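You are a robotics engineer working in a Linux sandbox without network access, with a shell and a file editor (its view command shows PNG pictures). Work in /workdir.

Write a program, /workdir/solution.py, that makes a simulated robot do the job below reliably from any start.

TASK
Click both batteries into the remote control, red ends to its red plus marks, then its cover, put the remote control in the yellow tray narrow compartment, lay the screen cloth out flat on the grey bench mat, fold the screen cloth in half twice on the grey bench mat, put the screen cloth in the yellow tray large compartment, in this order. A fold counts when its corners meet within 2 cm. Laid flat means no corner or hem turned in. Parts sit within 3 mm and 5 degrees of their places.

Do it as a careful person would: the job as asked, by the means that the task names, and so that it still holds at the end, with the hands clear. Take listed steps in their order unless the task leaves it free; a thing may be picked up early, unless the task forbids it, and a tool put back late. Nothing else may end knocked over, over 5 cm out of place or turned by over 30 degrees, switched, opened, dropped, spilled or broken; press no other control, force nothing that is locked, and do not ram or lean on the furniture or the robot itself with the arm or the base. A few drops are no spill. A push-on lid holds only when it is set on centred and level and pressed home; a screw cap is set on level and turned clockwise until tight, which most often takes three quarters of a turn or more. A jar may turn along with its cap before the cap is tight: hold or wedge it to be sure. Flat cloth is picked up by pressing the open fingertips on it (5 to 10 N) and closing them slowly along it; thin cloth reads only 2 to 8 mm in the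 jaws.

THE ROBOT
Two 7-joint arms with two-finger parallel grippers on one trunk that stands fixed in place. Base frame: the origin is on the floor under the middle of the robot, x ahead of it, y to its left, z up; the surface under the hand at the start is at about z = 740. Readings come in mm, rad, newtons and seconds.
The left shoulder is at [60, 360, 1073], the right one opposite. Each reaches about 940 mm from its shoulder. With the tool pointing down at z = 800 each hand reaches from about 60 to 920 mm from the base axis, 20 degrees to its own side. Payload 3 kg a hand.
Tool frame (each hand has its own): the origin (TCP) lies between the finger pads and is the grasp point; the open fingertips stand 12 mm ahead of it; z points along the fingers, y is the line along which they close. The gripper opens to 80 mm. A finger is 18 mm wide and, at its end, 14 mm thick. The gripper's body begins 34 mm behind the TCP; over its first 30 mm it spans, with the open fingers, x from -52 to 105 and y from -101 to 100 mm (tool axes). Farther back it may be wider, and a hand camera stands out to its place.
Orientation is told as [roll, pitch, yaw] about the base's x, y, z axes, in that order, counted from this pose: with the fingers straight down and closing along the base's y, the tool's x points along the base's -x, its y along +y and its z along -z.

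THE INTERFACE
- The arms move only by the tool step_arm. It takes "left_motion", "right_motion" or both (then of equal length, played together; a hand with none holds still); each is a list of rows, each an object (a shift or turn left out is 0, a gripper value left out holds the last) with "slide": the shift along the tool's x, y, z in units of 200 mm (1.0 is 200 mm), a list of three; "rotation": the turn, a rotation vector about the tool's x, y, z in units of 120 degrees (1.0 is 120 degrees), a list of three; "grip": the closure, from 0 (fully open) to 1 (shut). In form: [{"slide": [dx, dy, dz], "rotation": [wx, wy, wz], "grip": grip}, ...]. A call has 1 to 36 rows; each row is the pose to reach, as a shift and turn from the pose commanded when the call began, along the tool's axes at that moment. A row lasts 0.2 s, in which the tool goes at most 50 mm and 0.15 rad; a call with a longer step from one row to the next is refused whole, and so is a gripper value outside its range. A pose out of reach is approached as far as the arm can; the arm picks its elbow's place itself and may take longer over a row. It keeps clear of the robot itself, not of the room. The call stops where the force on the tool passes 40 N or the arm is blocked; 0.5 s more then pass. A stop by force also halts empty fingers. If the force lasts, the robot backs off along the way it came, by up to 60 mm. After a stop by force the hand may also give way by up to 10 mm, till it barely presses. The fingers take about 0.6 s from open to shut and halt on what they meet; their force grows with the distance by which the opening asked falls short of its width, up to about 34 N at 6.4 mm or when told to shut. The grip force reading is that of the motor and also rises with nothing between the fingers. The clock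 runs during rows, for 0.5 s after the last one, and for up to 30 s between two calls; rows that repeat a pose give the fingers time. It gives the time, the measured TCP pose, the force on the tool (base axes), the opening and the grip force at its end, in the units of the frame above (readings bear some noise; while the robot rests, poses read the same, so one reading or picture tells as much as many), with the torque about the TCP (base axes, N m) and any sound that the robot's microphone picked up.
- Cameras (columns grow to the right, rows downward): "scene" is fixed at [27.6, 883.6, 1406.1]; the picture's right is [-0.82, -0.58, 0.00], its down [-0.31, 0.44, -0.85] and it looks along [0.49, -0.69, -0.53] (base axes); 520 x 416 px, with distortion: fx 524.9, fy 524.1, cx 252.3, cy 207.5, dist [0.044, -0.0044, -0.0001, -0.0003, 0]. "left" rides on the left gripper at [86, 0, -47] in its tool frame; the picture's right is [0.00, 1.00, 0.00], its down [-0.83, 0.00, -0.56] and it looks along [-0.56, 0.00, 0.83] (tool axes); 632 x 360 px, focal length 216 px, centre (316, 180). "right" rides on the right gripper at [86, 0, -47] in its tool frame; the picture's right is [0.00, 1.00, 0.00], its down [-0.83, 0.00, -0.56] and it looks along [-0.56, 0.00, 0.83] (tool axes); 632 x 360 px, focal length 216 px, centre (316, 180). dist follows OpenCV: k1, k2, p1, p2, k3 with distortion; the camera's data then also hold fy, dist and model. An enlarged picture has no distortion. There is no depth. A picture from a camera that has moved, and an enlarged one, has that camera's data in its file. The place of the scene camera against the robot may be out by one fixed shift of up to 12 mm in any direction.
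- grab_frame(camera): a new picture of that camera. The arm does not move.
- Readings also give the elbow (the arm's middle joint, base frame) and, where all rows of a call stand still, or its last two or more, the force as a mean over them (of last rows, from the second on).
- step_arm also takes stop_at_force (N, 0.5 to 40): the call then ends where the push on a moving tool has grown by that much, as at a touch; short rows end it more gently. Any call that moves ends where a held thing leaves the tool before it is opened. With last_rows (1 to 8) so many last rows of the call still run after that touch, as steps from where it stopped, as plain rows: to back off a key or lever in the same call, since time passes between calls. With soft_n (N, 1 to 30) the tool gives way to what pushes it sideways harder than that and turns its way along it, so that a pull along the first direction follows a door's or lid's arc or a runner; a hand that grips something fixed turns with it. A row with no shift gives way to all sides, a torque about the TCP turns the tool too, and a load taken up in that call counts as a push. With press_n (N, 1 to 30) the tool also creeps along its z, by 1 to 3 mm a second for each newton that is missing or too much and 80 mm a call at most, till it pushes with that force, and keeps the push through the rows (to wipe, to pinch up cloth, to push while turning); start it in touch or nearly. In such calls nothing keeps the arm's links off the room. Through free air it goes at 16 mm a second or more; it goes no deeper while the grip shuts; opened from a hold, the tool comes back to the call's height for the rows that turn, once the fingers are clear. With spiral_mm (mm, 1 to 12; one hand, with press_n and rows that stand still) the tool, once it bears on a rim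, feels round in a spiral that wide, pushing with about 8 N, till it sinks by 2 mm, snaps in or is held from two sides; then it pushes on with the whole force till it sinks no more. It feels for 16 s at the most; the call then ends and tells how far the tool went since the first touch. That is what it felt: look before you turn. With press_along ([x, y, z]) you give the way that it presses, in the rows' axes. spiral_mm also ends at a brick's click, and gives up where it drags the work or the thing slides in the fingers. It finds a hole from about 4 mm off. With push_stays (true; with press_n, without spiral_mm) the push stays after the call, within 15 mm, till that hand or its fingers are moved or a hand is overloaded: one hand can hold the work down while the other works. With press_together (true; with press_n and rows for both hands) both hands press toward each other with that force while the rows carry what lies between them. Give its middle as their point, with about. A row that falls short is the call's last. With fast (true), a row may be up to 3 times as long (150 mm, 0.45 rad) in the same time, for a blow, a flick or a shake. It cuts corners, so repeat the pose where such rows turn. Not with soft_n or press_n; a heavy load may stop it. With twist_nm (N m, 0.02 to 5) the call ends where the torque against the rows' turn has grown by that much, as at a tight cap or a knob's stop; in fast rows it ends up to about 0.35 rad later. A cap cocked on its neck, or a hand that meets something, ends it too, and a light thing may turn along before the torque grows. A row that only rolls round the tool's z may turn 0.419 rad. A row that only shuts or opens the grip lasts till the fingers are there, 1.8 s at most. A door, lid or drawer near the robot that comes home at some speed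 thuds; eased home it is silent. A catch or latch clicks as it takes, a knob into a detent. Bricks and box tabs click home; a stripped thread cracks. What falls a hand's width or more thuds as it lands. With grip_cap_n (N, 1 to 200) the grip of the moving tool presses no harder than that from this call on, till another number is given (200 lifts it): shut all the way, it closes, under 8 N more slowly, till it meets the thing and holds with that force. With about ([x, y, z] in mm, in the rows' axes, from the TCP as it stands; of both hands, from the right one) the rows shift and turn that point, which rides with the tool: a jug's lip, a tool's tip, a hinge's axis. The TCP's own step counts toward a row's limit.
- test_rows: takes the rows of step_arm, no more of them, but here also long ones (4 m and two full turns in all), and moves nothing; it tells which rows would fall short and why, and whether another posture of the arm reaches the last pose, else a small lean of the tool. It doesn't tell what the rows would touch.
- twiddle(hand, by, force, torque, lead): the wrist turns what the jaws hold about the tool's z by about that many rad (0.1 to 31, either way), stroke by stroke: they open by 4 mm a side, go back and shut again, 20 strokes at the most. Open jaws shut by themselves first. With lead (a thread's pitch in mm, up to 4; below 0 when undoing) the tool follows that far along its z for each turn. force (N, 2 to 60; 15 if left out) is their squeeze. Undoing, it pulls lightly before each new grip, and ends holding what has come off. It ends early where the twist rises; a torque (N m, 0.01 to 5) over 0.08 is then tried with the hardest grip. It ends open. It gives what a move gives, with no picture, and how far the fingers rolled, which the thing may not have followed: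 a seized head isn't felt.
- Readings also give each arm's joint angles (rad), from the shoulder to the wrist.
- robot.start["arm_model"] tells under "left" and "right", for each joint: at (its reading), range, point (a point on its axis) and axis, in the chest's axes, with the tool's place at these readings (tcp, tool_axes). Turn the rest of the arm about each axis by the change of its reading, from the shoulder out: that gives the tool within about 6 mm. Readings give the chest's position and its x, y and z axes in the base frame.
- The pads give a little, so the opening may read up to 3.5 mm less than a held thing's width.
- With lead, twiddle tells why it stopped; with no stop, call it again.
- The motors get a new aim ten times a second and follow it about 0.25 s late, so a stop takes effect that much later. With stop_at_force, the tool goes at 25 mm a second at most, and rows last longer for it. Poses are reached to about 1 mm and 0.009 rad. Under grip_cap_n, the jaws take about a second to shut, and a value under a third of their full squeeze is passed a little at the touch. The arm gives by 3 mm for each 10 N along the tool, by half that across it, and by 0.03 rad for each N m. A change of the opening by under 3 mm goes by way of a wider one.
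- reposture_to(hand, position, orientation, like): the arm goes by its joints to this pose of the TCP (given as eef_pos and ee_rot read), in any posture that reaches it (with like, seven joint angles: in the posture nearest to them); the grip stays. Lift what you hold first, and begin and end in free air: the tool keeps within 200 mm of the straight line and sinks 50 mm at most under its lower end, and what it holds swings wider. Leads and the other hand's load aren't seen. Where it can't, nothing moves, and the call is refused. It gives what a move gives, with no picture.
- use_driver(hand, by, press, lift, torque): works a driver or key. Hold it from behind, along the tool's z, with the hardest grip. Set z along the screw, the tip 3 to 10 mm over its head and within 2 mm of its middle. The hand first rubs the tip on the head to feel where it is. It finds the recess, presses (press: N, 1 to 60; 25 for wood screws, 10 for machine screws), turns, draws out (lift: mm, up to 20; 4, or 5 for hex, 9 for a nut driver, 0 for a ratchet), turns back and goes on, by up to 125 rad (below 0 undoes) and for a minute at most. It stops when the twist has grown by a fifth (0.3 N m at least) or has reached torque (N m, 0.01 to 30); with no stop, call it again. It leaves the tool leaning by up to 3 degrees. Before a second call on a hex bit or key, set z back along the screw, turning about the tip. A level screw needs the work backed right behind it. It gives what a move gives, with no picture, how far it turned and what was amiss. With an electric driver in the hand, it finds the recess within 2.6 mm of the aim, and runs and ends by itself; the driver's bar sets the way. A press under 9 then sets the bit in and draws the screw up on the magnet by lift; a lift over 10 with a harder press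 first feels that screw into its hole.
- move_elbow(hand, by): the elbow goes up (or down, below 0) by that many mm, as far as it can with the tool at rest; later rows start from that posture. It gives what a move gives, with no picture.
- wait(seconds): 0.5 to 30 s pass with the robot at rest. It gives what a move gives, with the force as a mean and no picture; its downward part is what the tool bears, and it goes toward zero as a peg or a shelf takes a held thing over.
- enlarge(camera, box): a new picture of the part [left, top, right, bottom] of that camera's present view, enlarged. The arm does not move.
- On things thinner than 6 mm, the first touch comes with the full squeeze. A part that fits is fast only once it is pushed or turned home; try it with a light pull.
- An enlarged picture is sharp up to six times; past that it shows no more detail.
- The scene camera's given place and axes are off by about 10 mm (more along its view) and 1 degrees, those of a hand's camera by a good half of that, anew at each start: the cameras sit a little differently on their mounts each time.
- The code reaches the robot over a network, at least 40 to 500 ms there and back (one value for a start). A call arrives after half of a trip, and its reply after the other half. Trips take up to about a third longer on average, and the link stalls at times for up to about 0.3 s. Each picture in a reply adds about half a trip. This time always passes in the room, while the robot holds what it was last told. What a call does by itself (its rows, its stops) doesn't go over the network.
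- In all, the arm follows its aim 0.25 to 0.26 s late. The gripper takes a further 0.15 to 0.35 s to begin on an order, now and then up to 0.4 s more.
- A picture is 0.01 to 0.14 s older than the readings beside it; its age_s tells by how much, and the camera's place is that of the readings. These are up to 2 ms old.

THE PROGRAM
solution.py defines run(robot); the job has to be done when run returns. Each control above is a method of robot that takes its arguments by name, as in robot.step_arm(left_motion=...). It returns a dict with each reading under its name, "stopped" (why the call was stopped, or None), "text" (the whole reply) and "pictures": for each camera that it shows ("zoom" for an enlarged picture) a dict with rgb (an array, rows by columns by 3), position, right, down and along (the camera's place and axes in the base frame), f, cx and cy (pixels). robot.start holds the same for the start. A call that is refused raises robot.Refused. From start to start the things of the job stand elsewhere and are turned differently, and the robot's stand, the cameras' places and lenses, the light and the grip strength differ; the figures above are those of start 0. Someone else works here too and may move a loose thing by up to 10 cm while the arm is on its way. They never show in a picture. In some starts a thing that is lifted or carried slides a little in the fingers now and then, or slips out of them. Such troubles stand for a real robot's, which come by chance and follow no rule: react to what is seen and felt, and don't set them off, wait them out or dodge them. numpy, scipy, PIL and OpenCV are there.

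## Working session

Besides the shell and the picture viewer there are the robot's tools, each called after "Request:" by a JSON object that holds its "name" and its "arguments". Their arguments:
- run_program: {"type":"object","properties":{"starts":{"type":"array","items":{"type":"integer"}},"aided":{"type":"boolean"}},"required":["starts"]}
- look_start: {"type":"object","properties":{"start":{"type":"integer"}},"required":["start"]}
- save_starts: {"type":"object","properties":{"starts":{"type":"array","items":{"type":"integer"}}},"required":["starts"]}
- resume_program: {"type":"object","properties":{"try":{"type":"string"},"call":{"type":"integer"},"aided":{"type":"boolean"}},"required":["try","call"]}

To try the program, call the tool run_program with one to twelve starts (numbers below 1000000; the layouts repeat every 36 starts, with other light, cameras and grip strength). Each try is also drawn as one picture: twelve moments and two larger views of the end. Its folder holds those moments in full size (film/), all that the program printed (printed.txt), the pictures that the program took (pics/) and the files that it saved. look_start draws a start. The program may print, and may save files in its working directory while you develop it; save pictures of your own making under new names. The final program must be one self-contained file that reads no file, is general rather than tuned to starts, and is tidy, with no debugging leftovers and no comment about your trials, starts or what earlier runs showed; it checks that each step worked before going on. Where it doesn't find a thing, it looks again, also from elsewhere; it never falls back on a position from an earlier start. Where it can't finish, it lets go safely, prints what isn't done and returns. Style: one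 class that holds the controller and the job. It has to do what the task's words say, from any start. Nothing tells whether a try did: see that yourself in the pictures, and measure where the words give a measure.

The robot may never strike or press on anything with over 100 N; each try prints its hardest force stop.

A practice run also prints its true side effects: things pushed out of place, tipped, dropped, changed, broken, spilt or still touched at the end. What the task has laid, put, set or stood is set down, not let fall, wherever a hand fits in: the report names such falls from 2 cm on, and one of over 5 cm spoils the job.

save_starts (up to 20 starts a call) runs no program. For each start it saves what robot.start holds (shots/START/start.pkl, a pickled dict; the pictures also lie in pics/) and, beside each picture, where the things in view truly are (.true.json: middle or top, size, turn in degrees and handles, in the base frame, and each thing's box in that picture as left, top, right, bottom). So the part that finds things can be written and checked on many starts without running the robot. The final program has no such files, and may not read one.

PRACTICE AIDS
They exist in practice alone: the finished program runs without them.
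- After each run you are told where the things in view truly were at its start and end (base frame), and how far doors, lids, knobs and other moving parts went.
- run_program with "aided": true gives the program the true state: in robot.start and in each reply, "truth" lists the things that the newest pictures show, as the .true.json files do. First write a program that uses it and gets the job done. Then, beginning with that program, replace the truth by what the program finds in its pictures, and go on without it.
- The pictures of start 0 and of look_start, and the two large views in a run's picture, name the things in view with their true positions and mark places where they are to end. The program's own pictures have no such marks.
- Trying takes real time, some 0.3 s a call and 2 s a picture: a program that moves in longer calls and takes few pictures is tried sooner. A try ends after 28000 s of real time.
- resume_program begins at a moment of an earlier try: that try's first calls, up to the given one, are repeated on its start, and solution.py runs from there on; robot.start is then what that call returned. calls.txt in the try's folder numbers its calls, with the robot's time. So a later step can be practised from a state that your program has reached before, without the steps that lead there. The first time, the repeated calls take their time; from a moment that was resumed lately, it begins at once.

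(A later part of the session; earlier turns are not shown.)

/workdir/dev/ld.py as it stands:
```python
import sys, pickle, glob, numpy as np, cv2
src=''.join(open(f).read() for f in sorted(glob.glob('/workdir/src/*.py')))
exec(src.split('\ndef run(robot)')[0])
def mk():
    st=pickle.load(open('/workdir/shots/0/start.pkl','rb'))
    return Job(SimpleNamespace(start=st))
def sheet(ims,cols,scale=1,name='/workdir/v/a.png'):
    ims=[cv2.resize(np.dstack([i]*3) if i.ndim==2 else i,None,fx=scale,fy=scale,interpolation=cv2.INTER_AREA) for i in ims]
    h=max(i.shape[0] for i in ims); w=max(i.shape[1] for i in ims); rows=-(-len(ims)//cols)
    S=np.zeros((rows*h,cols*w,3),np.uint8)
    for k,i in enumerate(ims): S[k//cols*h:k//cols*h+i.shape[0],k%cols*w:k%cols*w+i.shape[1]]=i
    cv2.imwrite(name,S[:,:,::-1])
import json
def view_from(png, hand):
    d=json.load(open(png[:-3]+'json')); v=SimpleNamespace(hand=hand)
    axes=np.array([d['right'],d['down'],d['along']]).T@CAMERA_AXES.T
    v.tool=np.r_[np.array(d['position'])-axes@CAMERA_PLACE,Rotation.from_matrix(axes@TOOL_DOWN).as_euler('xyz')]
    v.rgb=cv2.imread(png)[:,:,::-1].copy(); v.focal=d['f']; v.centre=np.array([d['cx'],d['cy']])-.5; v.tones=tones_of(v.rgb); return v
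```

Request:
{"name": "run_program", "arguments": {"starts": [6212,6250,6266,6304,6343,6381,6418,6457,6495,6537,6575,6616], "aided": true}}

```text
start 6212: the program ran to its end; ended at 741 s after 372 calls; force stops 1, the hardest at 40 N; side effects: none; picture: runs/072_start6212/film.png
truly, at the start (base frame, mm): remote control middle [413.0, -119.0, 772.0], turned 43.0 degrees; battery middle [494.0, -134.0, 755.0], turned 32.0 degrees; battery middle [513.0, -164.0, 755.0], turned -148.0 degrees; battery cover middle [410.0, -207.0, 757.0], turned 26.0 degrees; yellow tray narrow compartment top [611.0, 450.0, 744.0], turned -71.0 degrees; screen cloth middle [447.0, 41.0, 753.0], its own corners [[360.0, -87.0, 741.0], [561.0, -40.0, 741.0], [533.0, 156.0, 744.0], [320.0, 112.0, 742.0]], 42% lying open; grey bench mat top [480.0, 111.0, 740.0], turned 0.0 degrees; yellow tray large compartment top [466.0, 399.0, 744.0], turned -71.0 degrees; remote board middle [431.0, -146.0, 746.0], turned -58.0 degrees; red loom middle [570.0, -436.0, 743.0]; yellow tray middle [508.0, 414.0, 752.0], turned -71.0 degrees; yellow loom middle [670.0, -436.0, 743.0]; red plug middle [547.0, -518.0, 745.0], turned -85.0 degrees; red plug middle [593.0, -518.0, 745.0], turned -95.0 degrees; yellow plug middle [647.0, -518.0, 745.0], turned -76.0 degrees; yellow plug middle [693.0, -518.0, 745.0], turned -109.0 degrees
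truly, at the end (base frame, mm): screen cloth middle [464.0, 389.0, 753.0], its own corners [[553.0, 330.0, 745.0], [553.0, 341.0, 761.0], [553.0, 339.0, 751.0], [553.0, 343.0, 749.0]], 25% lying open; red plug middle [547.0, -518.0, 745.0], turned -85.0 degrees; control knob middle [597.0, 655.0, 756.0], turned -125.0 degrees; red plug middle [593.0, -518.0, 745.0], turned -95.0 degrees; yellow tray middle [508.0, 414.0, 752.0], turned -71.0 degrees; smoothing capacitor middle [647.0, 685.0, 778.0], turned -90.0 degrees; fuse cap middle [647.0, 620.0, 761.0], turned -90.0 degrees; fittings board middle [625.0, 655.0, 750.0], turned -90.0 degrees; red loom middle [570.0, -436.0, 743.0]; yellow plug middle [647.0, -518.0, 745.0], turned -76.0 degrees; screening can middle [700.0, 607.0, 778.0], turned -90.0 degrees; screening can middle [700.0, 655.0, 778.0], turned -90.0 degrees; screening can middle [700.0, 703.0, 778.0], turned -90.0 degrees; yellow plug middle [693.0, -518.0, 745.0], turned -109.0 degrees; yellow loom middle [670.0, -436.0, 743.0]
The job is done.

start 6250: the program ran to its end; ended at 761 s after 404 calls; force stops 0; side effects: none; picture: runs/072_start6250/film.png
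truly, at the start (base frame, mm): remote control middle [511.0, 41.0, 762.0], turned -18.0 degrees; battery middle [547.0, -39.0, 755.0], turned -19.0 degrees; battery middle [535.0, -73.0, 755.0], turned 161.0 degrees; battery cover middle [437.0, -20.0, 757.0], turned -25.0 degrees; yellow tray narrow compartment top [581.0, 542.0, 744.0], turned -76.0 degrees; screen cloth middle [487.0, 172.0, 754.0], its own corners [[381.0, 55.0, 743.0], [590.0, 77.0, 741.0], [587.0, 278.0, 744.0], [368.0, 259.0, 742.0]], 44% lying open; grey bench mat top [480.0, 210.0, 740.0], turned 0.0 degrees; yellow tray large compartment top [432.0, 504.0, 744.0], turned -76.0 degrees; remote board middle [497.0, 2.0, 745.0], turned -109.0 degrees; red loom middle [570.0, -336.0, 743.0]; yellow loom middle [670.0, -336.0, 743.0]
truly, at the end (base frame, mm): remote control middle [580.0, 542.0, 757.0], turned 104.0 degrees; battery cover middle [592.0, 493.0, 762.0], turned 104.0 degrees; yellow tray narrow compartment top [581.0, 542.0, 744.0], turned -76.0 degrees; screen cloth middle [427.0, 508.0, 756.0], its own corners [[500.0, 462.0, 745.0], [519.0, 459.0, 756.0], [530.0, 468.0, 745.0], [515.0, 469.0, 745.0]], 25% lying open; grey bench mat top [480.0, 210.0, 740.0], turned 0.0 degrees; yellow tray large compartment top [432.0, 504.0, 744.0], turned -76.0 degrees; yellow tray middle [475.0, 515.0, 752.0], turned -76.0 degrees; pilot bulb middle [550.0, 710.0, 765.0], turned -90.0 degrees; control knob middle [595.0, 710.0, 756.0], turned -40.0 degrees; red plug middle [547.0, -418.0, 745.0], turned -85.0 degrees; control knob middle [597.0, 755.0, 756.0], turned -125.0 degrees; fuse cap middle [647.0, 720.0, 761.0], turned -90.0 degrees; red plug middle [593.0, -418.0, 745.0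], turned -95.0 degrees; control knob middle [595.0, 800.0, 756.0], turned -70.0 degrees; fittings board middle [625.0, 755.0, 750.0], turned -90.0 degrees; smoothing capacitor middle [647.0, 785.0, 778.0], turned -90.0 degrees
The job is done.

start 6266: the program ran to its end; ended at 564 s after 277 calls; force stops 1, the hardest at 40 N; side effects: none; picture: runs/072_start6266/film.png
truly, at the start (base frame, mm): remote control middle [400.0, -142.0, 761.0], turned 94.0 degrees; battery middle [461.0, -78.0, 755.0], turned 94.0 degrees; battery middle [497.0, -76.0, 755.0], turned -86.0 degrees; battery cover middle [485.0, -187.0, 757.0], turned 88.0 degrees; yellow tray narrow compartment top [612.0, 410.0, 744.0], turned -67.0 degrees; screen cloth middle [517.0, 98.0, 753.0], its own corners [[454.0, -44.0, 755.0], [645.0, 40.0, 741.0], [579.0, 229.0, 743.0], [378.0, 142.0, 742.0]], 43% lying open; grey bench mat top [480.0, 111.0, 740.0], turned 0.0 degrees; yellow tray large compartment top [471.0, 351.0, 744.0], turned -67.0 degrees; yellow tray middle [512.0, 368.0, 752.0], turned -67.0 degrees; remote board middle [442.0, -139.0, 745.0], turned 4.0 degrees; red loom middle [570.0, -436.0, 743.0]; yellow loom middle [670.0, -436.0, 743.0]; red plug middle [547.0, -518.0, 745.0], turned -85.0 degrees; red plug middle [593.0, -518.0, 745.0], turned -95.0 degrees; yellow plug middle [647.0, -518.0, 745.0], turned -76.0 degrees; yellow plug middle [693.0, -518.0, 745.0], turned -109.0 degrees
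truly, at the end (base frame, mm): screen cloth middle [461.0, 342.0, 754.0], its own corners [[563.0, 302.0, 748.0], [554.0, 304.0, 757.0], [552.0, 301.0, 756.0], [546.0, 298.0, 753.0]], 24% lying open; grey bench mat top [480.0, 111.0, 740.0], turned 0.0 degrees; yellow tray large compartment top [471.0, 351.0, 744.0], turned -67.0 degrees; cartridge fuse middle [550.0, 700.0, 764.0], turned -90.0 degrees; red plug middle [547.0, -518.0, 745.0], turned -85.0 degrees; control knob middle [595.0, 700.0, 756.0], turned -70.0 degrees; red plug middle [593.0, -518.0, 745.0], turned -95.0 degrees; smoothing capacitor middle [647.0, 685.0, 778.0], turned -90.0 degrees; fittings board middle [625.0, 655.0, 750.0], turned -90.0 degrees; red loom middle [570.0, -436.0, 743.0]; yellow tray middle [512.0, 368.0, 752.0], turned -67.0 degrees; yellow plug middle [647.0, -518.0, 745.0], turned -76.0 degrees; screening can middle [700.0, 655.0, 778.0], turned -90.0 degrees; yellow plug middle [693.0, -518.0, 745.0], turned -109.0 degrees; yellow loom middle [670.0, -436.0, 743.0]
The job is done.

start 6304: the program ran to its end; ended at 551 s after 288 calls; force stops 2, the hardest at 40 N; side effects: none; picture: runs/072_start6304/film.png
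truly, at the start (base frame, mm): remote control middle [530.0, -159.0, 761.0], turned -171.0 degrees; battery middle [461.0, -104.0, 755.0], turned -171.0 degrees; battery middle [455.0, -69.0, 755.0], turned 9.0 degrees; battery cover middle [567.0, -70.0, 757.0], turned -177.0 degrees; yellow tray narrow compartment top [600.0, 368.0, 744.0], turned -86.0 degrees; screen cloth middle [520.0, 115.0, 753.0], its own corners [[443.0, -22.0, 741.0], [642.0, 47.0, 741.0], [593.0, 239.0, 744.0], [385.0, 172.0, 742.0]], 43% lying open; grey bench mat top [480.0, 111.0, 740.0], turned 0.0 degrees; yellow tray large compartment top [446.0, 358.0, 744.0], turned -86.0 degrees; remote board middle [524.0, -117.0, 745.0], turned 99.0 degrees; yellow tray middle [491.0, 361.0, 752.0], turned -86.0 degrees; red loom middle [570.0, -436.0, 743.0]; yellow loom middle [670.0, -436.0, 743.0]; red plug middle [593.0, -518.0, 745.0], turned -95.0 degrees; red plug middle [547.0, -518.0, 745.0], turned -85.0 degrees
truly, at the end (base frame, mm): screen cloth middle [443.0, 367.0, 751.0], its own corners [[530.0, 294.0, 745.0], [525.0, 309.0, 757.0], [530.0, 315.0, 755.0], [533.0, 308.0, 752.0]], 27% lying open; yellow tray large compartment top [446.0, 358.0, 744.0], turned -86.0 degrees; pilot bulb middle [550.0, 610.0, 765.0], turned -90.0 degrees; cartridge fuse middle [550.0, 700.0, 764.0], turned -90.0 degrees; red plug middle [547.0, -518.0, 745.0], turned -85.0 degrees; control knob middle [595.0, 610.0, 756.0], turned -40.0 degrees; control knob middle [597.0, 655.0, 756.0], turned -125.0 degrees; control knob middle [595.0, 700.0, 756.0], turned -70.0 degrees; red plug middle [593.0, -518.0, 745.0], turned -95.0 degrees; smoothing capacitor middle [647.0, 685.0, 778.0],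 turned -90.0 degrees; fuse cap middle [647.0, 620.0, 761.0], turned -90.0 degrees; fittings board middle [625.0, 655.0, 750.0], turned -90.0 degrees; red loom middle [570.0, -436.0, 743.0]; yellow tray middle [490.0, 361.0, 752.0], turned -86.0 degrees; yellow plug middle [647.0, -518.0, 745.0], turned -76.0 degrees; screening can middle [700.0, 607.0, 778.0], turned -90.0 degrees
The job is done.

start 6343: the program ran to its end; ended at 702 s after 333 calls; force stops 0; side effects: none; picture: runs/072_start6343/film.png
truly, at the start (base frame, mm): remote control middle [591.0, -170.0, 761.0], turned -130.0 degrees; battery middle [503.0, -175.0, 755.0], turned -130.0 degrees; battery middle [475.0, -152.0, 755.0], turned 50.0 degrees; battery cover middle [560.0, -79.0, 757.0], turned -136.0 degrees; yellow tray narrow compartment top [719.0, 390.0, 744.0], turned -90.0 degrees; screen cloth middle [534.0, 93.0, 753.0], its own corners [[439.0, -32.0, 741.0], [646.0, 8.0, 741.0], [624.0, 205.0, 744.0], [409.0, 168.0, 742.0]], 42% lying open; grey bench mat top [530.0, 60.0, 740.0], turned 0.0 degrees; yellow tray large compartment top [566.0, 391.0, 744.0], turned -90.0 degrees; remote board middle [559.0, -143.0, 745.0], turned 140.0 degrees; yellow tray middle [610.0, 391.0, 752.0], turned -90.0 degrees; red loom middle [620.0, -486.0, 743.0]; red plug middle [597.0, -568.0, 745.0], turned -85.0 degrees; yellow loom middle [720.0, -486.0, 743.0]; red plug middle [643.0, -568.0, 745.0], turned -95.0 degrees
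truly, at the end (base frame, mm): remote control middle [593.0, -169.0, 761.0], turned -131.0 degrees; battery middle [619.0, -125.0, 764.0], turned -130.0 degrees; battery middle [468.0, -161.0, 755.0], turned 50.0 degrees; battery cover middle [560.0, -79.0, 757.0], turned -136.0 degrees; yellow tray narrow compartment top [719.0, 390.0, 744.0], turned -90.0 degrees; screen cloth middle [534.0, 93.0, 753.0], its own corners [[439.0, -32.0, 741.0], [646.0, 8.0, 741.0], [624.0, 205.0, 744.0], [409.0, 168.0, 742.0]], 42% lying open; grey bench mat top [530.0, 60.0, 740.0], turned 0.0 degrees; yellow tray large compartment top [566.0, 391.0, 744.0], turned -90.0 degrees; pilot bulb middle [600.0, 560.0, 765.0], turned -90.0 degrees; cartridge fuse middle [600.0, 650.0, 764.0], turned -90.0 degrees; red plug middle [597.0, -568.0, 745.0], turned -85.0 degrees; control knob middle [647.0, 605.0, 756.0], turned -125.0 degrees; control knob middle [645.0, 560.0, 756.0], turned -40.0 degrees; control knob middle [645.0, 650.0, 756.0], turned -70.0 degrees; red plug middle [643.0, -568.0, 745.0], turned -95.0 degrees; red loom middle [620.0, -486.0, 743.0]
Stopped: the batteries do not click in. Not done: clicking in the batteries; clicking on the cover; putting the remote control in the tray; laying out and folding the cloth; putting the cloth in the tray; leaving the board at its place.

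start 6381: the program ran to its end; ended at 559 s after 301 calls; force stops 0; side effects: none; picture: runs/072_start6381/film.png
truly, at the start (base frame, mm): remote control middle [352.0, -166.0, 761.0], turned 126.0 degrees; battery middle [370.0, -79.0, 755.0], turned 126.0 degrees; battery middle [399.0, -58.0, 755.0], turned -54.0 degrees; battery cover middle [448.0, -158.0, 757.0], turned 120.0 degrees; yellow tray narrow compartment top [571.0, 355.0, 744.0], turned -94.0 degrees; screen cloth middle [531.0, 130.0, 753.0], its own corners [[410.0, 30.0, 741.0], [620.0, 22.0, 741.0], [645.0, 218.0, 744.0], [427.0, 232.0, 742.0]], 43% lying open; grey bench mat top [480.0, 111.0, 740.0], turned 0.0 degrees; yellow tray large compartment top [418.0, 365.0, 744.0], turned -94.0 degrees; red loom middle [570.0, -436.0, 743.0]; yellow loom middle [670.0, -436.0, 743.0]; red plug middle [593.0, -518.0, 745.0], turned -95.0 degrees; red plug middle [547.0, -518.0, 745.0], turned -85.0 degrees; yellow plug middle [647.0, -518.0, 745.0], turned -76.0 degrees; yellow plug middle [693.0, -518.0, 745.0], turned -109.0 degrees; yellow tray middle [462.0, 362.0, 752.0], turned -94.0 degrees; remote board middle [386.0, -141.0, 745.0], turned 36.0 degrees
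truly, at the end (base frame, mm): screen cloth middle [403.0, 362.0, 755.0], its own corners [[460.0, 267.0, 745.0], [458.0, 282.0, 756.0], [457.0, 281.0, 755.0], [458.0, 273.0, 747.0]], 23% lying open; grey bench mat top [480.0, 111.0, 740.0], turned 0.0 degrees; yellow tray large compartment top [417.0, 365.0, 744.0], turned -94.0 degrees; red plug middle [547.0, -518.0, 745.0], turned -85.0 degrees; red plug middle [593.0, -518.0, 745.0], turned -95.0 degrees; red loom middle [570.0, -436.0, 743.0]; yellow tray middle [462.0, 362.0, 752.0], turned -94.0 degrees; yellow plug middle [647.0, -518.0, 745.0], turned -76.0 degrees; screening can middle [700.0, 607.0, 778.0], turned -90.0 degrees; screening can middle [700.0, 655.0, 778.0], turned -90.0 degrees; screening can middle [700.0, 703.0, 778.0], turned -90.0 degrees; yellow plug middle [693.0, -518.0, 745.0], turned -109.0 degrees; yellow loom middle [670.0, -436.0, 743.0]
The job is done.

start 6418: the program ran to its end; ended at 489 s after 276 calls; force stops 0; side effects: none; picture: runs/072_start6418/film.png
truly, at the start (base frame, mm): remote control middle [417.0, -171.0, 761.0], turned 88.0 degrees; battery middle [484.0, -113.0, 755.0], turned 88.0 degrees; battery middle [520.0, -115.0, 755.0], turned -92.0 degrees; battery cover middle [498.0, -224.0, 757.0], turned 82.0 degrees; yellow tray narrow compartment top [585.0, 414.0, 744.0], turned -78.0 degrees; screen cloth middle [558.0, 126.0, 753.0], its own corners [[430.0, 35.0, 741.0], [639.0, 12.0, 741.0], [678.0, 206.0, 743.0], [461.0, 235.0, 742.0]], 43% lying open; grey bench mat top [480.0, 111.0, 740.0], turned 0.0 degrees; yellow tray large compartment top [435.0, 382.0, 744.0], turned -78.0 degrees; yellow tray middle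 [479.0, 391.0, 752.0], turned -78.0 degrees; red loom middle [570.0, -436.0, 743.0]; remote board middle [459.0, -173.0, 745.0], turned -2.0 degrees; yellow loom middle [670.0, -436.0, 743.0]; red plug middle [547.0, -518.0, 745.0], turned -85.0 degrees; red plug middle [593.0, -518.0, 745.0], turned -95.0 degrees; yellow plug middle [647.0, -518.0, 745.0], turned -76.0 degrees; yellow plug middle [693.0, -518.0, 745.0], turned -109.0 degrees
truly, at the end (base frame, mm): remote control middle [587.0, 416.0, 757.0], turned 102.0 degrees; battery cover middle [598.0, 367.0, 762.0], turned 102.0 degrees; yellow tray narrow compartment top [586.0, 414.0, 744.0], turned -78.0 degrees; screen cloth middle [438.0, 382.0, 753.0], its own corners [[517.0, 305.0, 750.0], [506.0, 311.0, 753.0], [509.0, 311.0, 752.0], [501.0, 309.0, 748.0]], 23% lying open; grey bench mat top [480.0, 111.0, 740.0], turned 0.0 degrees; yellow tray large compartment top [436.0, 382.0, 744.0], turned -78.0 degrees; pilot bulb middle [550.0, 610.0, 765.0], turned -90.0 degrees; red plug middle [547.0, -518.0, 745.0], turned -85.0 degrees; control knob middle [595.0, 610.0, 756.0], turned -40.0 degrees; control knob middle [597.0, 655.0, 756.0], turned -125.0 degrees; control knob middle [595.0, 700.0, 756.0], turned -70.0 degrees; red plug middle [593.0, -518.0, 745.0], turned -95.0 degrees; yellow tray middle [480.0, 391.0, 752.0], turned -78.0 degrees; smoothing capacitor middle [647.0, 685.0, 778.0], turned -90.0 degrees; fuse cap middle [647.0, 620.0, 761.0], turned -90.0 degrees; fittings board middle [625.0, 655.0, 750.0], turned -90.0 degrees
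The job is done.

start 6457: the program ran to its end; ended at 603 s after 305 calls; force stops 0; side effects: none; picture: runs/072_start6457/film.png
truly, at the start (base frame, mm): remote control middle [470.0, -135.0, 761.0], turned 68.0 degrees; battery middle [552.0, -103.0, 755.0], turned 68.0 degrees; battery middle [586.0, -117.0, 755.0], turned -112.0 degrees; battery cover middle [528.0, -212.0, 757.0], turned 62.0 degrees; yellow tray narrow compartment top [614.0, 436.0, 744.0], turned -83.0 degrees; screen cloth middle [511.0, 128.0, 753.0], its own corners [[430.0, -6.0, 741.0], [631.0, 56.0, 741.0], [588.0, 249.0, 744.0], [378.0, 189.0, 742.0]], 43% lying open; grey bench mat top [480.0, 111.0, 740.0], turned 0.0 degrees; yellow tray large compartment top [462.0, 418.0, 744.0], turned -83.0 degrees; remote board middle [509.0, -151.0, 745.0], turned -22.0 degrees; yellow tray middle [506.0, 423.0, 752.0], turned -83.0 degrees; red loom middle [570.0, -436.0, 743.0]; yellow loom middle [670.0, -436.0, 743.0]; red plug middle [547.0, -518.0, 745.0], turned -85.0 degrees
truly, at the end (base frame, mm): remote control middle [616.0, 437.0, 757.0], turned 96.0 degrees; battery cover middle [621.0, 388.0, 762.0], turned 96.0 degrees; yellow tray narrow compartment top [614.0, 436.0, 744.0], turned -83.0 degrees; screen cloth middle [461.0, 420.0, 751.0], its own corners [[545.0, 353.0, 745.0], [543.0, 367.0, 756.0], [539.0, 364.0, 756.0], [543.0, 354.0, 757.0]], 25% lying open; grey bench mat top [480.0, 111.0, 740.0], turned 0.0 degrees; yellow tray large compartment top [462.0, 418.0, 744.0], turned -83.0 degrees; pilot bulb middle [550.0, 610.0, 765.0], turned -90.0 degrees; red plug middle [547.0, -518.0, 745.0], turned -85.0 degrees; control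 knob middle [595.0, 610.0, 756.0], turned -40.0 degrees; control knob middle [597.0, 655.0, 756.0], turned -125.0 degrees; control knob middle [595.0, 700.0, 756.0], turned -70.0 degrees; yellow tray middle [506.0, 423.0, 752.0], turned -83.0 degrees; red plug middle [593.0, -518.0, 745.0], turned -95.0 degrees; smoothing capacitor middle [647.0, 685.0, 778.0], turned -90.0 degrees; fuse cap middle [647.0, 620.0, 761.0], turned -90.0 degrees; fittings board middle [625.0, 655.0, 750.0], turned -90.0 degrees
The job is done.

start 6495: the program ran to its end; ended at 786 s after 432 calls; force stops 5, the hardest at 40 N; side effects: none; picture: runs/072_start6495/film.png
truly, at the start (base frame, mm): remote control middle [445.0, -248.0, 761.0], turned -178.0 degrees; battery middle [383.0, -185.0, 755.0], turned -178.0 degrees; battery middle [382.0, -149.0, 755.0], turned 2.0 degrees; battery cover middle [493.0, -164.0, 757.0], turned 176.0 degrees; yellow tray narrow compartment top [654.0, 346.0, 744.0], turned -68.0 degrees; screen cloth middle [456.0, 35.0, 753.0], its own corners [[384.0, -105.0, 741.0], [580.0, -28.0, 741.0], [524.0, 162.0, 744.0], [319.0, 87.0, 742.0]], 43% lying open; grey bench mat top [480.0, 60.0, 740.0], turned 0.0 degrees; yellow tray large compartment top [512.0, 288.0, 744.0], turned -68.0 degrees; remote board middle [444.0, -206.0, 745.0], turned 92.0 degrees; yellow tray middle [554.0, 304.0, 752.0], turned -68.0 degrees; red loom middle [570.0, -486.0, 743.0]; red plug middle [547.0, -568.0, 745.0], turned -85.0 degrees; yellow loom middle [670.0, -486.0, 743.0]
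truly, at the end (base frame, mm): remote control middle [655.0, 344.0, 757.0], turned 112.0 degrees; battery cover middle [674.0, 298.0, 762.0], turned 112.0 degrees; yellow tray narrow compartment top [655.0, 346.0, 744.0], turned -68.0 degrees; screen cloth middle [518.0, 306.0, 753.0], its own corners [[601.0, 275.0, 747.0], [606.0, 250.0, 755.0], [615.0, 260.0, 756.0], [600.0, 256.0, 745.0]], 25% lying open; grey bench mat top [480.0, 60.0, 740.0], turned 0.0 degrees; yellow tray large compartment top [512.0, 288.0, 744.0], turned -68.0 degrees; pilot bulb middle [550.0, 560.0, 765.0], turned -90.0 degrees; red plug middle [547.0, -568.0, 745.0], turned -85.0 degrees; control knob middle [597.0, 605.0, 756.0], turned -125.0 degrees; control knob middle [595.0, 560.0, 756.0], turned -40.0 degrees; control knob middle [595.0, 650.0, 756.0], turned -70.0 degrees; red plug middle [593.0, -568.0, 745.0], turned -95.0 degrees; red loom middle [570.0, -486.0, 743.0]; smoothing capacitor middle [647.0, 635.0, 778.0], turned -90.0 degrees; fittings board middle [625.0, 605.0, 750.0], turned -90.0 degrees; fuse cap middle [647.0, 570.0, 761.0], turned -90.0 degrees
The job is done.

start 6537: the program ran to its end; ended at 541 s after 284 calls; force stops 1, the hardest at 40 N; side effects: none; picture: runs/072_start6537/film.png
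truly, at the start (base frame, mm): remote control middle [400.0, -198.0, 761.0], turned -81.0 degrees; battery middle [346.0, -267.0, 755.0], turned -81.0 degrees; battery middle [310.0, -273.0, 755.0], turned 99.0 degrees; battery cover middle [311.0, -161.0, 757.0], turned -87.0 degrees; yellow tray narrow compartment top [678.0, 393.0, 744.0], turned -87.0 degrees; screen cloth middle [434.0, 139.0, 753.0], its own corners [[357.0, 2.0, 741.0], [556.0, 71.0, 741.0], [507.0, 263.0, 744.0], [299.0, 196.0, 742.0]], 43% lying open; grey bench mat top [480.0, 111.0, 740.0], turned 0.0 degrees; yellow tray large compartment top [525.0, 384.0, 744.0], turned -87.0 degrees; red loom middle [570.0, -436.0, 743.0]; red plug middle [547.0, -518.0, 745.0], turned -85.0 degrees; red plug middle [593.0, -518.0, 745.0], turned -95.0 degrees; yellow loom middle [670.0, -436.0, 743.0]; yellow plug middle [647.0, -518.0, 745.0], turned -76.0 degrees; yellow tray middle [569.0, 387.0, 752.0], turned -87.0 degrees; yellow plug middle [693.0, -518.0, 745.0], turned -109.0 degrees; remote board middle [359.0, -204.0, 745.0], turned -171.0 degrees
truly, at the end (base frame, mm): remote control middle [678.0, 394.0, 757.0], turned 93.0 degrees; battery cover middle [681.0, 344.0, 762.0], turned 93.0 degrees; screen cloth middle [523.0, 382.0, 753.0], its own corners [[601.0, 318.0, 745.0], [598.0, 316.0, 766.0], [587.0, 316.0, 754.0], [599.0, 319.0, 751.0]], 24% lying open; yellow tray large compartment top [525.0, 384.0, 744.0], turned -87.0 degrees; pilot bulb middle [550.0, 610.0, 765.0], turned -90.0 degrees; red plug middle [547.0, -518.0, 745.0], turned -85.0 degrees; control knob middle [595.0, 610.0, 756.0], turned -40.0 degrees; red plug middle [593.0, -518.0, 745.0], turned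 -95.0 degrees; smoothing capacitor middle [647.0, 685.0, 778.0], turned -90.0 degrees; fuse cap middle [647.0, 620.0, 761.0], turned -90.0 degrees; fittings board middle [625.0, 655.0, 750.0], turned -90.0 degrees; red loom middle [570.0, -436.0, 743.0]; yellow plug middle [647.0, -518.0, 745.0], turned -76.0 degrees; screening can middle [700.0, 607.0, 778.0], turned -90.0 degrees; screening can middle [700.0, 655.0, 778.0], turned -90.0 degrees; yellow tray middle [569.0, 387.0, 752.0], turned -87.0 degrees
The job is done.

start 6575: the program ran to its end; ended at 544 s after 296 calls; force stops 1, the hardest at 40 N; side effects: none; picture: runs/072_start6575/film.png
truly, at the start (base frame, mm): remote control middle [421.0, -209.0, 762.0], turned 83.0 degrees; battery middle [492.0, -157.0, 756.0], turned 83.0 degrees; battery middle [528.0, -161.0, 756.0], turned -97.0 degrees; battery cover middle [496.0, -268.0, 757.0], turned 77.0 degrees; yellow tray narrow compartment top [645.0, 284.0, 744.0], turned -101.0 degrees; screen cloth middle [464.0, -16.0, 753.0], its own corners [[365.0, -138.0, 741.0], [573.0, -104.0, 741.0], [558.0, 92.0, 744.0], [342.0, 63.0, 742.0]], 42% lying open; grey bench mat top [480.0, 10.0, 740.0], turned 0.0 degrees; yellow tray large compartment top [494.0, 312.0, 744.0], turned -101.0 degrees; remote board middle [463.0, -214.0, 746.0], turned -7.0 degrees; yellow tray middle [538.0, 304.0, 752.0], turned -101.0 degrees; red loom middle [570.0, -536.0, 743.0]; yellow loom middle [670.0, -536.0, 743.0]; red plug middle [547.0, -618.0, 745.0], turned -85.0 degrees; red plug middle [593.0, -618.0, 745.0], turned -95.0 degrees
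truly, at the end (base frame, mm): remote control middle [646.0, 284.0, 757.0], turned 79.0 degrees; battery cover middle [637.0, 235.0, 762.0], turned 80.0 degrees; yellow tray narrow compartment top [646.0, 284.0, 744.0], turned -101.0 degrees; screen cloth middle [484.0, 302.0, 754.0], its own corners [[540.0, 212.0, 745.0], [552.0, 227.0, 754.0], [547.0, 224.0, 756.0], [548.0, 226.0, 749.0]], 24% lying open; grey bench mat top [480.0, 10.0, 740.0], turned 0.0 degrees; yellow tray large compartment top [495.0, 312.0, 744.0], turned -101.0 degrees; pilot bulb middle [550.0, 510.0, 765.0], turned -90.0 degrees; red plug middle [547.0, -618.0, 745.0], turned -85.0 degrees; control knob middle [595.0, 600.0, 756.0], turned -70.0 degrees; red loom middle [570.0, -536.0, 743.0]; red plug middle [593.0, -618.0, 745.0], turned -95.0 degrees; fittings board middle [625.0, 555.0, 750.0], turned -90.0 degrees; yellow plug middle [647.0, -618.0, 745.0], turned -76.0 degrees; yellow loom middle [670.0, -536.0, 743.0]; yellow plug middle [693.0, -618.0, 745.0], turned -109.0 degrees; yellow tray middle [539.0, 304.0, 752.0], turned -101.0 degrees
The job is done.

start 6616: the program ran to its end; ended at 526 s after 282 calls; force stops 0; side effects: none; picture: runs/072_start6616/film.png
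truly, at the start (base frame, mm): remote control middle [489.0, -60.0, 761.0], turned -172.0 degrees; battery middle [421.0, -4.0, 755.0], turned -172.0 degrees; battery middle [416.0, 31.0, 755.0], turned 8.0 degrees; battery cover middle [527.0, 28.0, 757.0], turned -178.0 degrees; yellow tray narrow compartment top [660.0, 464.0, 744.0], turned -92.0 degrees; screen cloth middle [514.0, 204.0, 753.0], its own corners [[391.0, 106.0, 741.0], [602.0, 95.0, 741.0], [629.0, 291.0, 743.0], [411.0, 307.0, 742.0]], 43% lying open; grey bench mat top [480.0, 210.0, 740.0], turned 0.0 degrees; yellow tray large compartment top [506.0, 469.0, 744.0], turned -92.0 degrees; remote board middle [483.0, -18.0, 745.0], turned 98.0 degrees; red loom middle [570.0, -336.0, 743.0]; yellow loom middle [670.0, -336.0, 743.0]; red plug middle [547.0, -418.0, 745.0], turned -85.0 degrees; red plug middle [593.0, -418.0, 745.0], turned -95.0 degrees; yellow tray middle [551.0, 468.0, 752.0], turned -92.0 degrees; yellow plug middle [647.0, -418.0, 745.0], turned -76.0 degrees; yellow plug middle [693.0, -418.0, 745.0], turned -109.0 degrees
truly, at the end (base frame, mm): screen cloth middle [507.0, 477.0, 752.0], its own corners [[583.0, 392.0, 746.0], [575.0, 416.0, 758.0], [581.0, 398.0, 757.0], [584.0, 401.0, 755.0]], 25% lying open; grey bench mat top [480.0, 210.0, 740.0], turned 0.0 degrees; yellow tray large compartment top [507.0, 469.0, 744.0], turned -92.0 degrees; pilot bulb middle [550.0, 710.0, 765.0], turned -90.0 degrees; yellow tray middle [552.0, 468.0, 752.0], turned -92.0 degrees; control knob middle [595.0, 710.0, 756.0], turned -40.0 degrees; cartridge fuse middle [550.0, 800.0, 764.0], turned -90.0 degrees; red plug middle [547.0, -418.0, 745.0], turned -85.0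 degrees; control knob middle [597.0, 755.0, 756.0], turned -125.0 degrees; fuse cap middle [647.0, 720.0, 761.0], turned -90.0 degrees; red plug middle [593.0, -418.0, 745.0], turned -95.0 degrees; control knob middle [595.0, 800.0, 756.0], turned -70.0 degrees; fittings board middle [625.0, 755.0, 750.0], turned -90.0 degrees; smoothing capacitor middle [647.0, 785.0, 778.0], turned -90.0 degrees; screening can middle [700.0, 707.0, 778.0], turned -90.0 degrees; screening can middle [700.0, 755.0, 778.0], turned -90.0 degrees
The job is done.
```

```bash
cd /workdir; python3 dev/table.py 072; grep -H "overhang r" runs/072_*/log.txt | awk '{printf "%s %s; ", substr($1,15,4), $4}'; echo; cat runs/072_start6343/log.txt | cut -c1-140 | head -70
```

```text
6212  ex 10 Q[r -3 l+10 b( -7+12) g18] m[r -2 l +5 b( -6 +5) g14] t[r -2 l +3 b( -6+11) g19]
6250  ex 17 Q[r +5 l +8 b( +3+14) g26] m[r+13 l -5 b( +7 +9) g23] m[r+11 l +0 b( +7 +8) g23] m[r+14 l -2 b( +7+10) g23] t[r+15 l +7 b( +9+13) g30]
6266  ex  9 Q[r -5 l+22 b(-13-16) g32] m[r -2 l+10 b(-10 -3) g13] t[r -2 l +2 b(-14-10) g18]
6304  ex  5 Q[r-14 l+18 b( -6+12) g31] m[r-10 l +9 b( -5 +7) g20] t[r-10 l +6 b( -7+12) g23]
6381  ex  2 Q[r-14 l+19 b( -8 +9) g34] m[r-12 l +6 b( -6+10) g22] t[r-10 l +6 b( -6 +2) g19]
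6418  ex  7 Q[r -6 l -4 b(-18-26) g32] m[r +4 l -2 b( +0-21) g21] t[r -4 l +2 b(-16 -5) g17]
6457  ex  4 Q[r-13 l+16 b( -7+11) g29] m[r -9 l +2 b( +1-11) g14] t[r-10 l +8 b( -2 +0) g18]
6495  ex 12 Q[r +1 l -8 b( +3-20) g23] m[r +2 l +0 b( +5 -8) g13] m[r +8 l +6 b( +2-10) g22] m[r+12 l +6 b( +2 -6) g23] t[r+13 l -6 b( +7-18) g26]
6537  ex 17 Q[r -2 l+13 b( -6+13) g23] m[r-10 l -4 b( -5 +6) g27] t[r -4 l -7 b( -2 -1) g21]
6575  ex 14 Q[r -4 l+13 b( -9+15) g24] m[r -1 l +3 b( -5 +1) g 7] t[r -2 l +8 b( -7+14) g21]
6616  ex  8 Q[r-13 l+18 b( -7+10) g40] m[r-10 l +8 b( -6 +2) g27] t[r-12 l +3 b( -6 +7) g28]
6212 -10; 6250 -5; 6250 -14; 6266 -13; 6304 -21; 6381 -18; 6418 -22; 6457 -23; 6495 -20; 6495 -20; 6495 -10; 6537 -13; 6575 -12; 6616 -10; 
#29 fit_batteries t48 r69
  grasp r [ 503. -175.] 12.4 
  lower 0.5 
  press -0.5  snap
  grasp l [ 476. -152.] 12.9 
  NOTE 69 left hand : row 8 (row 8: the arm is stretched; short by 4.0 mm and 0.052 rad)
  carry FAILED 12.5 ['left hand out of reach, approached as far as the arm can: row 8 (row 8: the arm is stretched; short by 4.0 mm and 0.05
  lower -3.4 
  grasp l [ 476. -153.] 12.6 
  NOTE 89 left hand : row 9 (row 9: the arm is stretched; short by 10.0 mm and 0.157 rad)
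  carry FAILED 12.6 ['left hand out of reach, approached as far as the arm can: row 9 (row 9: the arm is stretched; short by 10.0 mm and 0.1
  lower 1.5 
  grasp l [ 475. -153.] 12.5 
  NOTE 109 left hand : row 9 (row 9: the arm is stretched; short by 9.0 mm and 0.14 rad)
  carry FAILED 12.5 ['left hand out of reach, approached as far as the arm can: row 9 (row 9: the arm is stretched; short by 9.0 mm and 0.14
  lower 2.9 
  grasp l [ 473. -156.] 12.6 
  NOTE 129 left hand : row 8 (row 8: the arm is stretched; short by 3.0 mm and 0.052 rad)
  carry FAILED 12.6 ['left hand out of reach, approached as far as the arm can: row 8 (row 8: the arm is stretched; short by 3.0 mm and 0.05
  lower 4.3 
  grasp l [ 473. -156.] 12.5 
  NOTE 149 left hand : row 9 (row 9: the arm is stretched; short by 10.0 mm and 0.157 rad)
  carry FAILED 12.5 ['left hand out of reach, approached as far as the arm can: row 9 (row 9: the arm is stretched; short by 10.0 mm and 0.1
  lower -0.3 
  grasp l [ 473. -156.] 12.4 
  carry FAILED 0.1 ['stopped in row 8 (left hand): the held thing left the tool; the commanded pose is now the measured one'] 
  carry FAILED 0.1 [] 
  grasp l [ 473. -155.] 12.6 
  NOTE 185 left hand : row 8 (row 8: the arm is stretched; short by 3.0 mm and 0.035 rad)
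  carry FAILED 12.8 ['left hand out of reach, approached as far as the arm can: row 8 (row 8: the arm is stretched; short by 3.0 mm and 0.03
  lower 2.2 
  grasp l [ 471. -157.] 12.6 
  NOTE 205 left hand : row 9 (row 9: the arm is stretched; short by 10.0 mm and 0.157 rad)
  carry FAILED 12.6 ['left hand out of reach, approached as far as the arm can: row 9 (row 9: the arm is stretched; short by 10.0 mm and 0.1
  lower 0.7 
  grasp l [ 471. -158.] 13.0 
  NOTE 225 left hand : row 8 (row 8: the arm is stretched; short by 4.0 mm and 0.052 rad)
  carry FAILED 13.0 ['left hand out of reach, approached as far as the arm can: row 8 (row 8: the arm is stretched; short by 4.0 mm and 0.05
  lower -0.9 
  grasp l [ 469. -159.] 12.3 
  NOTE 245 left hand : row 8 (row 8: the arm is stretched; short by 3.0 mm and 0.052 rad)
  carry FAILED 12.3 ['left hand out of reach, approached as far as the arm can: row 8 (row 8: the arm is stretched; short by 3.0 mm and 0.05
  lower 0.1 
  grasp l [ 469. -159.] 13.0 
  NOTE 265 left hand : row 8 (row 8: the arm is stretched; short by 4.0 mm and 0.052 rad)
  carry FAILED 13.0 ['left hand out of reach, approached as far as the arm can: row 8 (row 8: the arm is stretched; short by 4.0 mm and 0.05
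  lower -1.3 
  grasp l [ 468. -160.] 12.6 
  NOTE 285 left hand : row 8 (row 8: the arm is stretched; short by 3.0 mm and 0.035 rad)
  carry FAILED 12.6 ['left hand out of reach, approached as far as the arm can: row 8 (row 8: the arm is stretched; short by 3.0 mm and 0.03
  lower 3.3 
  grasp l [ 469. -159.] 12.7 
  NOTE 305 left hand : row 8 (row 8: the arm is stretched; short by 3.0 mm and 0.052 rad)
  carry FAILED 12.7 ['left hand out of reach, approached as far as the arm can: row 8 (row 8: the arm is stretched; short by 3.0 mm and 0.05
  lower 0.9 
  grasp l [ 468. -160.] 12.2 
  NOTE 325 left hand : row 8 (row 8: the arm is stretched; short by 4.0 mm and 0.052 rad)
  carry FAILED 12.4 ['left hand out of reach, approached as far as the arm can: row 8 (row 8: the arm is stretched; short by 4.0 mm and 0.05
  lower 2.2 
Stopped: the batteries do not click in. Not done: clicking in the batteries; clicking on the cover; putting the remote control in the tray; 
#331 withdraw t696 r904
```

```bash
cd /workdir && for n in 6250 6495 6616 6304; do echo == $n; sed -n '/make_room/,$p' runs/072_start$n/log.txt | grep -v "^#\|NOTE\|flat \[\|see_board" | cut -c1-110 | sed 's/HARD \([0-9]*\).*/HARD \1/' | tr '\n' '|' | sed 's/  */ /g'; echo; done; for d in runs/072_*; do echo -n "${d: -4} "; sed -n '/fit_batteries/,/make_room/p' $d/log.txt | grep -v "^#\|NOTE" | sed 's/\[[^]]*\]//; s/HARD \([0-9]*\).*/HARD \1/' | tr '\n' '|' | sed 's/  */ /g' | cut -c1-420; echo; done
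```

```text
== 6250
 push_board -109 85 | is_flat False 0.330 0.36 | is_flat True 0.956 1.0 | shut 2.0/37 2.3/36 |! strip (9 6) (8 2) [320. 156.]| shut 2.4/37 2.3/37 | overhang l -7 | overhang r -5 |! strip (9 0) (10 0) [319. 153.]| shut 2.6/36 2.9/37 | overhang l -17 | overhang r -14 |! q (-4 -11) (-1 3) (7 13) (-2 -5) max 26 [175. 157.]| shut 3.9/37 | smooth mat (-10 -2 0) (-3 7 0) (9 7 1) (4 -12 10) 21/23 top 781 |! q (-10 -1) (-3 7) (9 7) (4 -13) max 21 [173. 154.]| shut 4.6/36 | smooth mat (-9 -4 0) (-2 4 0) (8 9 7) (3 -8 10) 22/23 top 782 |! q (-9 -4) (-1 4) (8 9) (3 -8) max 22 [172. 152.]| shut 5.1/32 | smooth mat (-10 -4 0) (-3 6 0) (9 9 0) (5 -12 2) 23/23 top 782 |! q (-11 -3) (-2 6) (9 9) (4 -12) max 23 [172. 152.]| shut 5.5/30 | smooth tray (-12 -10 0) (-3 3 0) (10 10 0) (5 -3 11) 31/31 top 790 | push_board 71 86 | push_board 71 67 |The job is done.|
== 6495
 push_board -88 75 | is_flat False 0.403 0.43 | is_flat False 0.894 0.94 | is_flat True 0.965 0.99 | HARD 225| HARD 226| HARD 227| shut 2.6/40 2.5/40 |! strip (6 10) (4 4) [322. 157.]| shut 1.9/40 1.9/40 | overhang l -40 | overhang r -20 |! strip (12 5) (6 3) [325. 154.]| HARD 281| shut 1.8/40 2.2/40 | overhang l -39 | overhang r -20 |! strip (16 3) (5 2) [325. 155.]| shut 7.2/28 1.9/40 | overhang l -36 | overhang r -10 |! q (-2 14) (1 -6) (3 1) (-2 -9) max 23 [168. 156.]| shut 5.3/32 | smooth mat (-4 4 2) (1 -4 0) (3 6 7) (-1 -6 4) 12/13 top 771 |! q (-4 4) (1 -3) (3 6) (0 -6) max 12 [167. 146.]| shut 6.4/33 | smooth mat (-5 2 2) (-3 -8 0) (5 11 8) (4 -5 4) 20/22 top 770 |! q (-5 2) (-3 -8) (5 11) (4 -5) max 20 [168. 148.]| HARD 373| shut 6.6/32 | smooth mat (-7 0 0) (-5 -6 0) (7 12 7) (5 -6 4) 21/22 top 771 |! q (-7 0) (-5 -6) (7 12) (5 -6) max 21 [170. 148.]| shut 6.6/31 | smooth tray (-10 12 2) (-3 -6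 0) (9 3 11) (4 -9 10) 25/27 top 776 | push_board 92 77 | push_board 92 58 |The job is done.|
== 6616
 push_board -82 65 | is_flat False 0.404 0.43 | is_flat True 0.965 1.0 | shut 2.4/27 2.4/26 |! strip (6 8) (5 1) [319. 157.]| shut 9.3/24 2.5/27 | overhang l -39 | overhang r -10 |! q (10 -14) (3 -4) (2 1) (-15 17) max 40 [166. 163.]| shut 4.9/25 | smooth mat (8 -5 0) (2 -3 9) (3 -3 12) (-12 11 8) 26/27 top 764 |! q (8 -6) (2 -3) (3 -3) (-12 11) max 26 [163. 158.]| shut 6.4/32 | smooth tray (9 -5 0) (3 2 9) (3 -2 11) (-14 5 12) 25/28 top 772 | push_board 98 67 |The job is done.|
== 6304
 push_board -81 65 | is_flat False 0.401 0.43 | is_flat True 0.939 0.99 | shut 2.6/14 3.0/12 |! strip (5 9) (4 -1) [319. 156.]| shut 3.5/27 2.6/13 | overhang l -30 | overhang r -21 |! q (10 -15) (4 -3) (-7 7) (-6 11) max 30 [171. 160.]| HARD 226| shut 4.9/17 | smooth mat (8 -8 0) (3 -1 1) (-6 5 4) (-4 4 5) 20/21 top 762 |! q (7 -9) (3 -2) (-6 6) (-4 5) max 20 [166. 160.]| shut 6.3/16 | smooth tray (9 -9 0) (2 3 7) (-5 7 10) (-5 -1 12) 21/23 top 766 | HARD 276| push_board 99 65 | push_board 99 50 |The job is done.|
6212  tip < 43> [169. 26.]| grasp r 26.5 | lower -0.7 | grasp r 12.9 | lower 0.7 | press 0.3 snap| grasp r 12.9 | lower 4.1 | press -0.5 snap| grasp r 57.9 FAILED | free_up < 29>| grasp r 64.1 | lower -0.1 | grasp r 45.1 | lower 10.1 | press 0.4 snap| grasp l 45.6 | lower -0.2 |

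6250  grasp r 12.8 | lower 0.1 | press -0.8 snap| grasp r 12.4 | lower 0.4 | press -0.4 snap| grasp r 58.8 FAILED | free_up < 155>| grasp r 63.6 | lower 0.4 | grasp r 44.9 | lower -1.6 snap| press -0.3 | grasp l 45.8 | lower 0.1 |

6266  grasp r 12.8 | lower 1.1 | press -0.3 snap| grasp r 12.7 | lower 0.3 | press -0.2 snap| grasp r 45.3 | lower 10.6 | press 0.0 snap| grasp l 45.5 | lower -0.1 |

6304  grasp r 12.9 | lower 5.4 | press -0.4 snap| grasp r 12.8 | lower 5.5 | press -0.5 snap| grasp r 45.1 | lower 11.5 | press -0.3 | grasp l 45.7 | lower 7.0 |

6343  grasp r 12.4 | lower 0.5 | press -0.5 snap| grasp l 12.9 | carry FAILED 12.5 | lower -3.4 | grasp l 12.6 | carry FAILED 12.6 | lower 1.5 | grasp l 12.5 | carry FAILED 12.5 | lower 2.9 | grasp l 12.6 | carry FAILED 12.6 | lower 4.3 | grasp l 12.5 | carry FAILED 12.5 | lower -0.3 | grasp l 12.4 | carry FAILED 0.1 | carry FAILED 0.1 | grasp l 12.6 | carry FAILED 12.8 | lower 2.2 | grasp l 12.6 | carry FAILED 12.6 | low

6381  grasp r 12.8 | lower 6.8 | press 0.0 snap| grasp r 13.1 | lower 6.3 | press -0.1 snap| grasp r 45.2 | lower 10.0 | press 0.1 snap| grasp l 45.6 | lower 0.2 |

6418  grasp r 12.8 | lower 0.3 | press 0.0 snap| grasp r 13.0 | lower 4.3 | press 0.0 snap| grasp r 45.0 | lower 10.7 | press 0.0 snap| grasp l 45.5 | lower 0.2 |

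6457  grasp r 13.2 | sits_well NO | lower 0.3 | grasp r 12.7 | lower 0.3 | press 0.0 snap| grasp l 13.3 | lower 0.4 | press -0.5 snap| grasp r 45.1 | lower 16.9 | press 0.1 snap| grasp l 45.7 | lower -0.5 |

6495  grasp r 13.2 | lower 0.3 | press -0.6 snap| grasp r 12.6 | lower 0.8 | press -0.5 snap| grasp r 44.8 | lower 12.5 | press 0.1 snap| grasp l 45.5 | carry FAILED 0.0 | grasp l 45.7 | lower 4.7 |

6537  grasp r 13.0 | lower 0.3 | press -0.3 snap| grasp l 12.6 | lower 0.4 | press -0.1 snap| grasp r 44.9 | lower 13.9 | press 0.1 snap| grasp l 45.5 | carry FAILED 0.1 | grasp l 46.1 | lower 3.3 |

6575  grasp r 12.9 | lower 0.9 | press 0.3 snap| grasp r 13.0 | lower 0.8 | press -0.1 snap| grasp r 45.1 | lower 10.6 | press 0.5 snap| grasp l 45.6 | lower -1.3 |

6616  grasp r 13.0 | lower 0.5 | press -0.5 snap| grasp r 12.5 | lower 0.3 | press -0.3 snap| grasp r 45.0 | lower 9.9 | press -0.2 | grasp l 45.6 | lower 0.9 |
```

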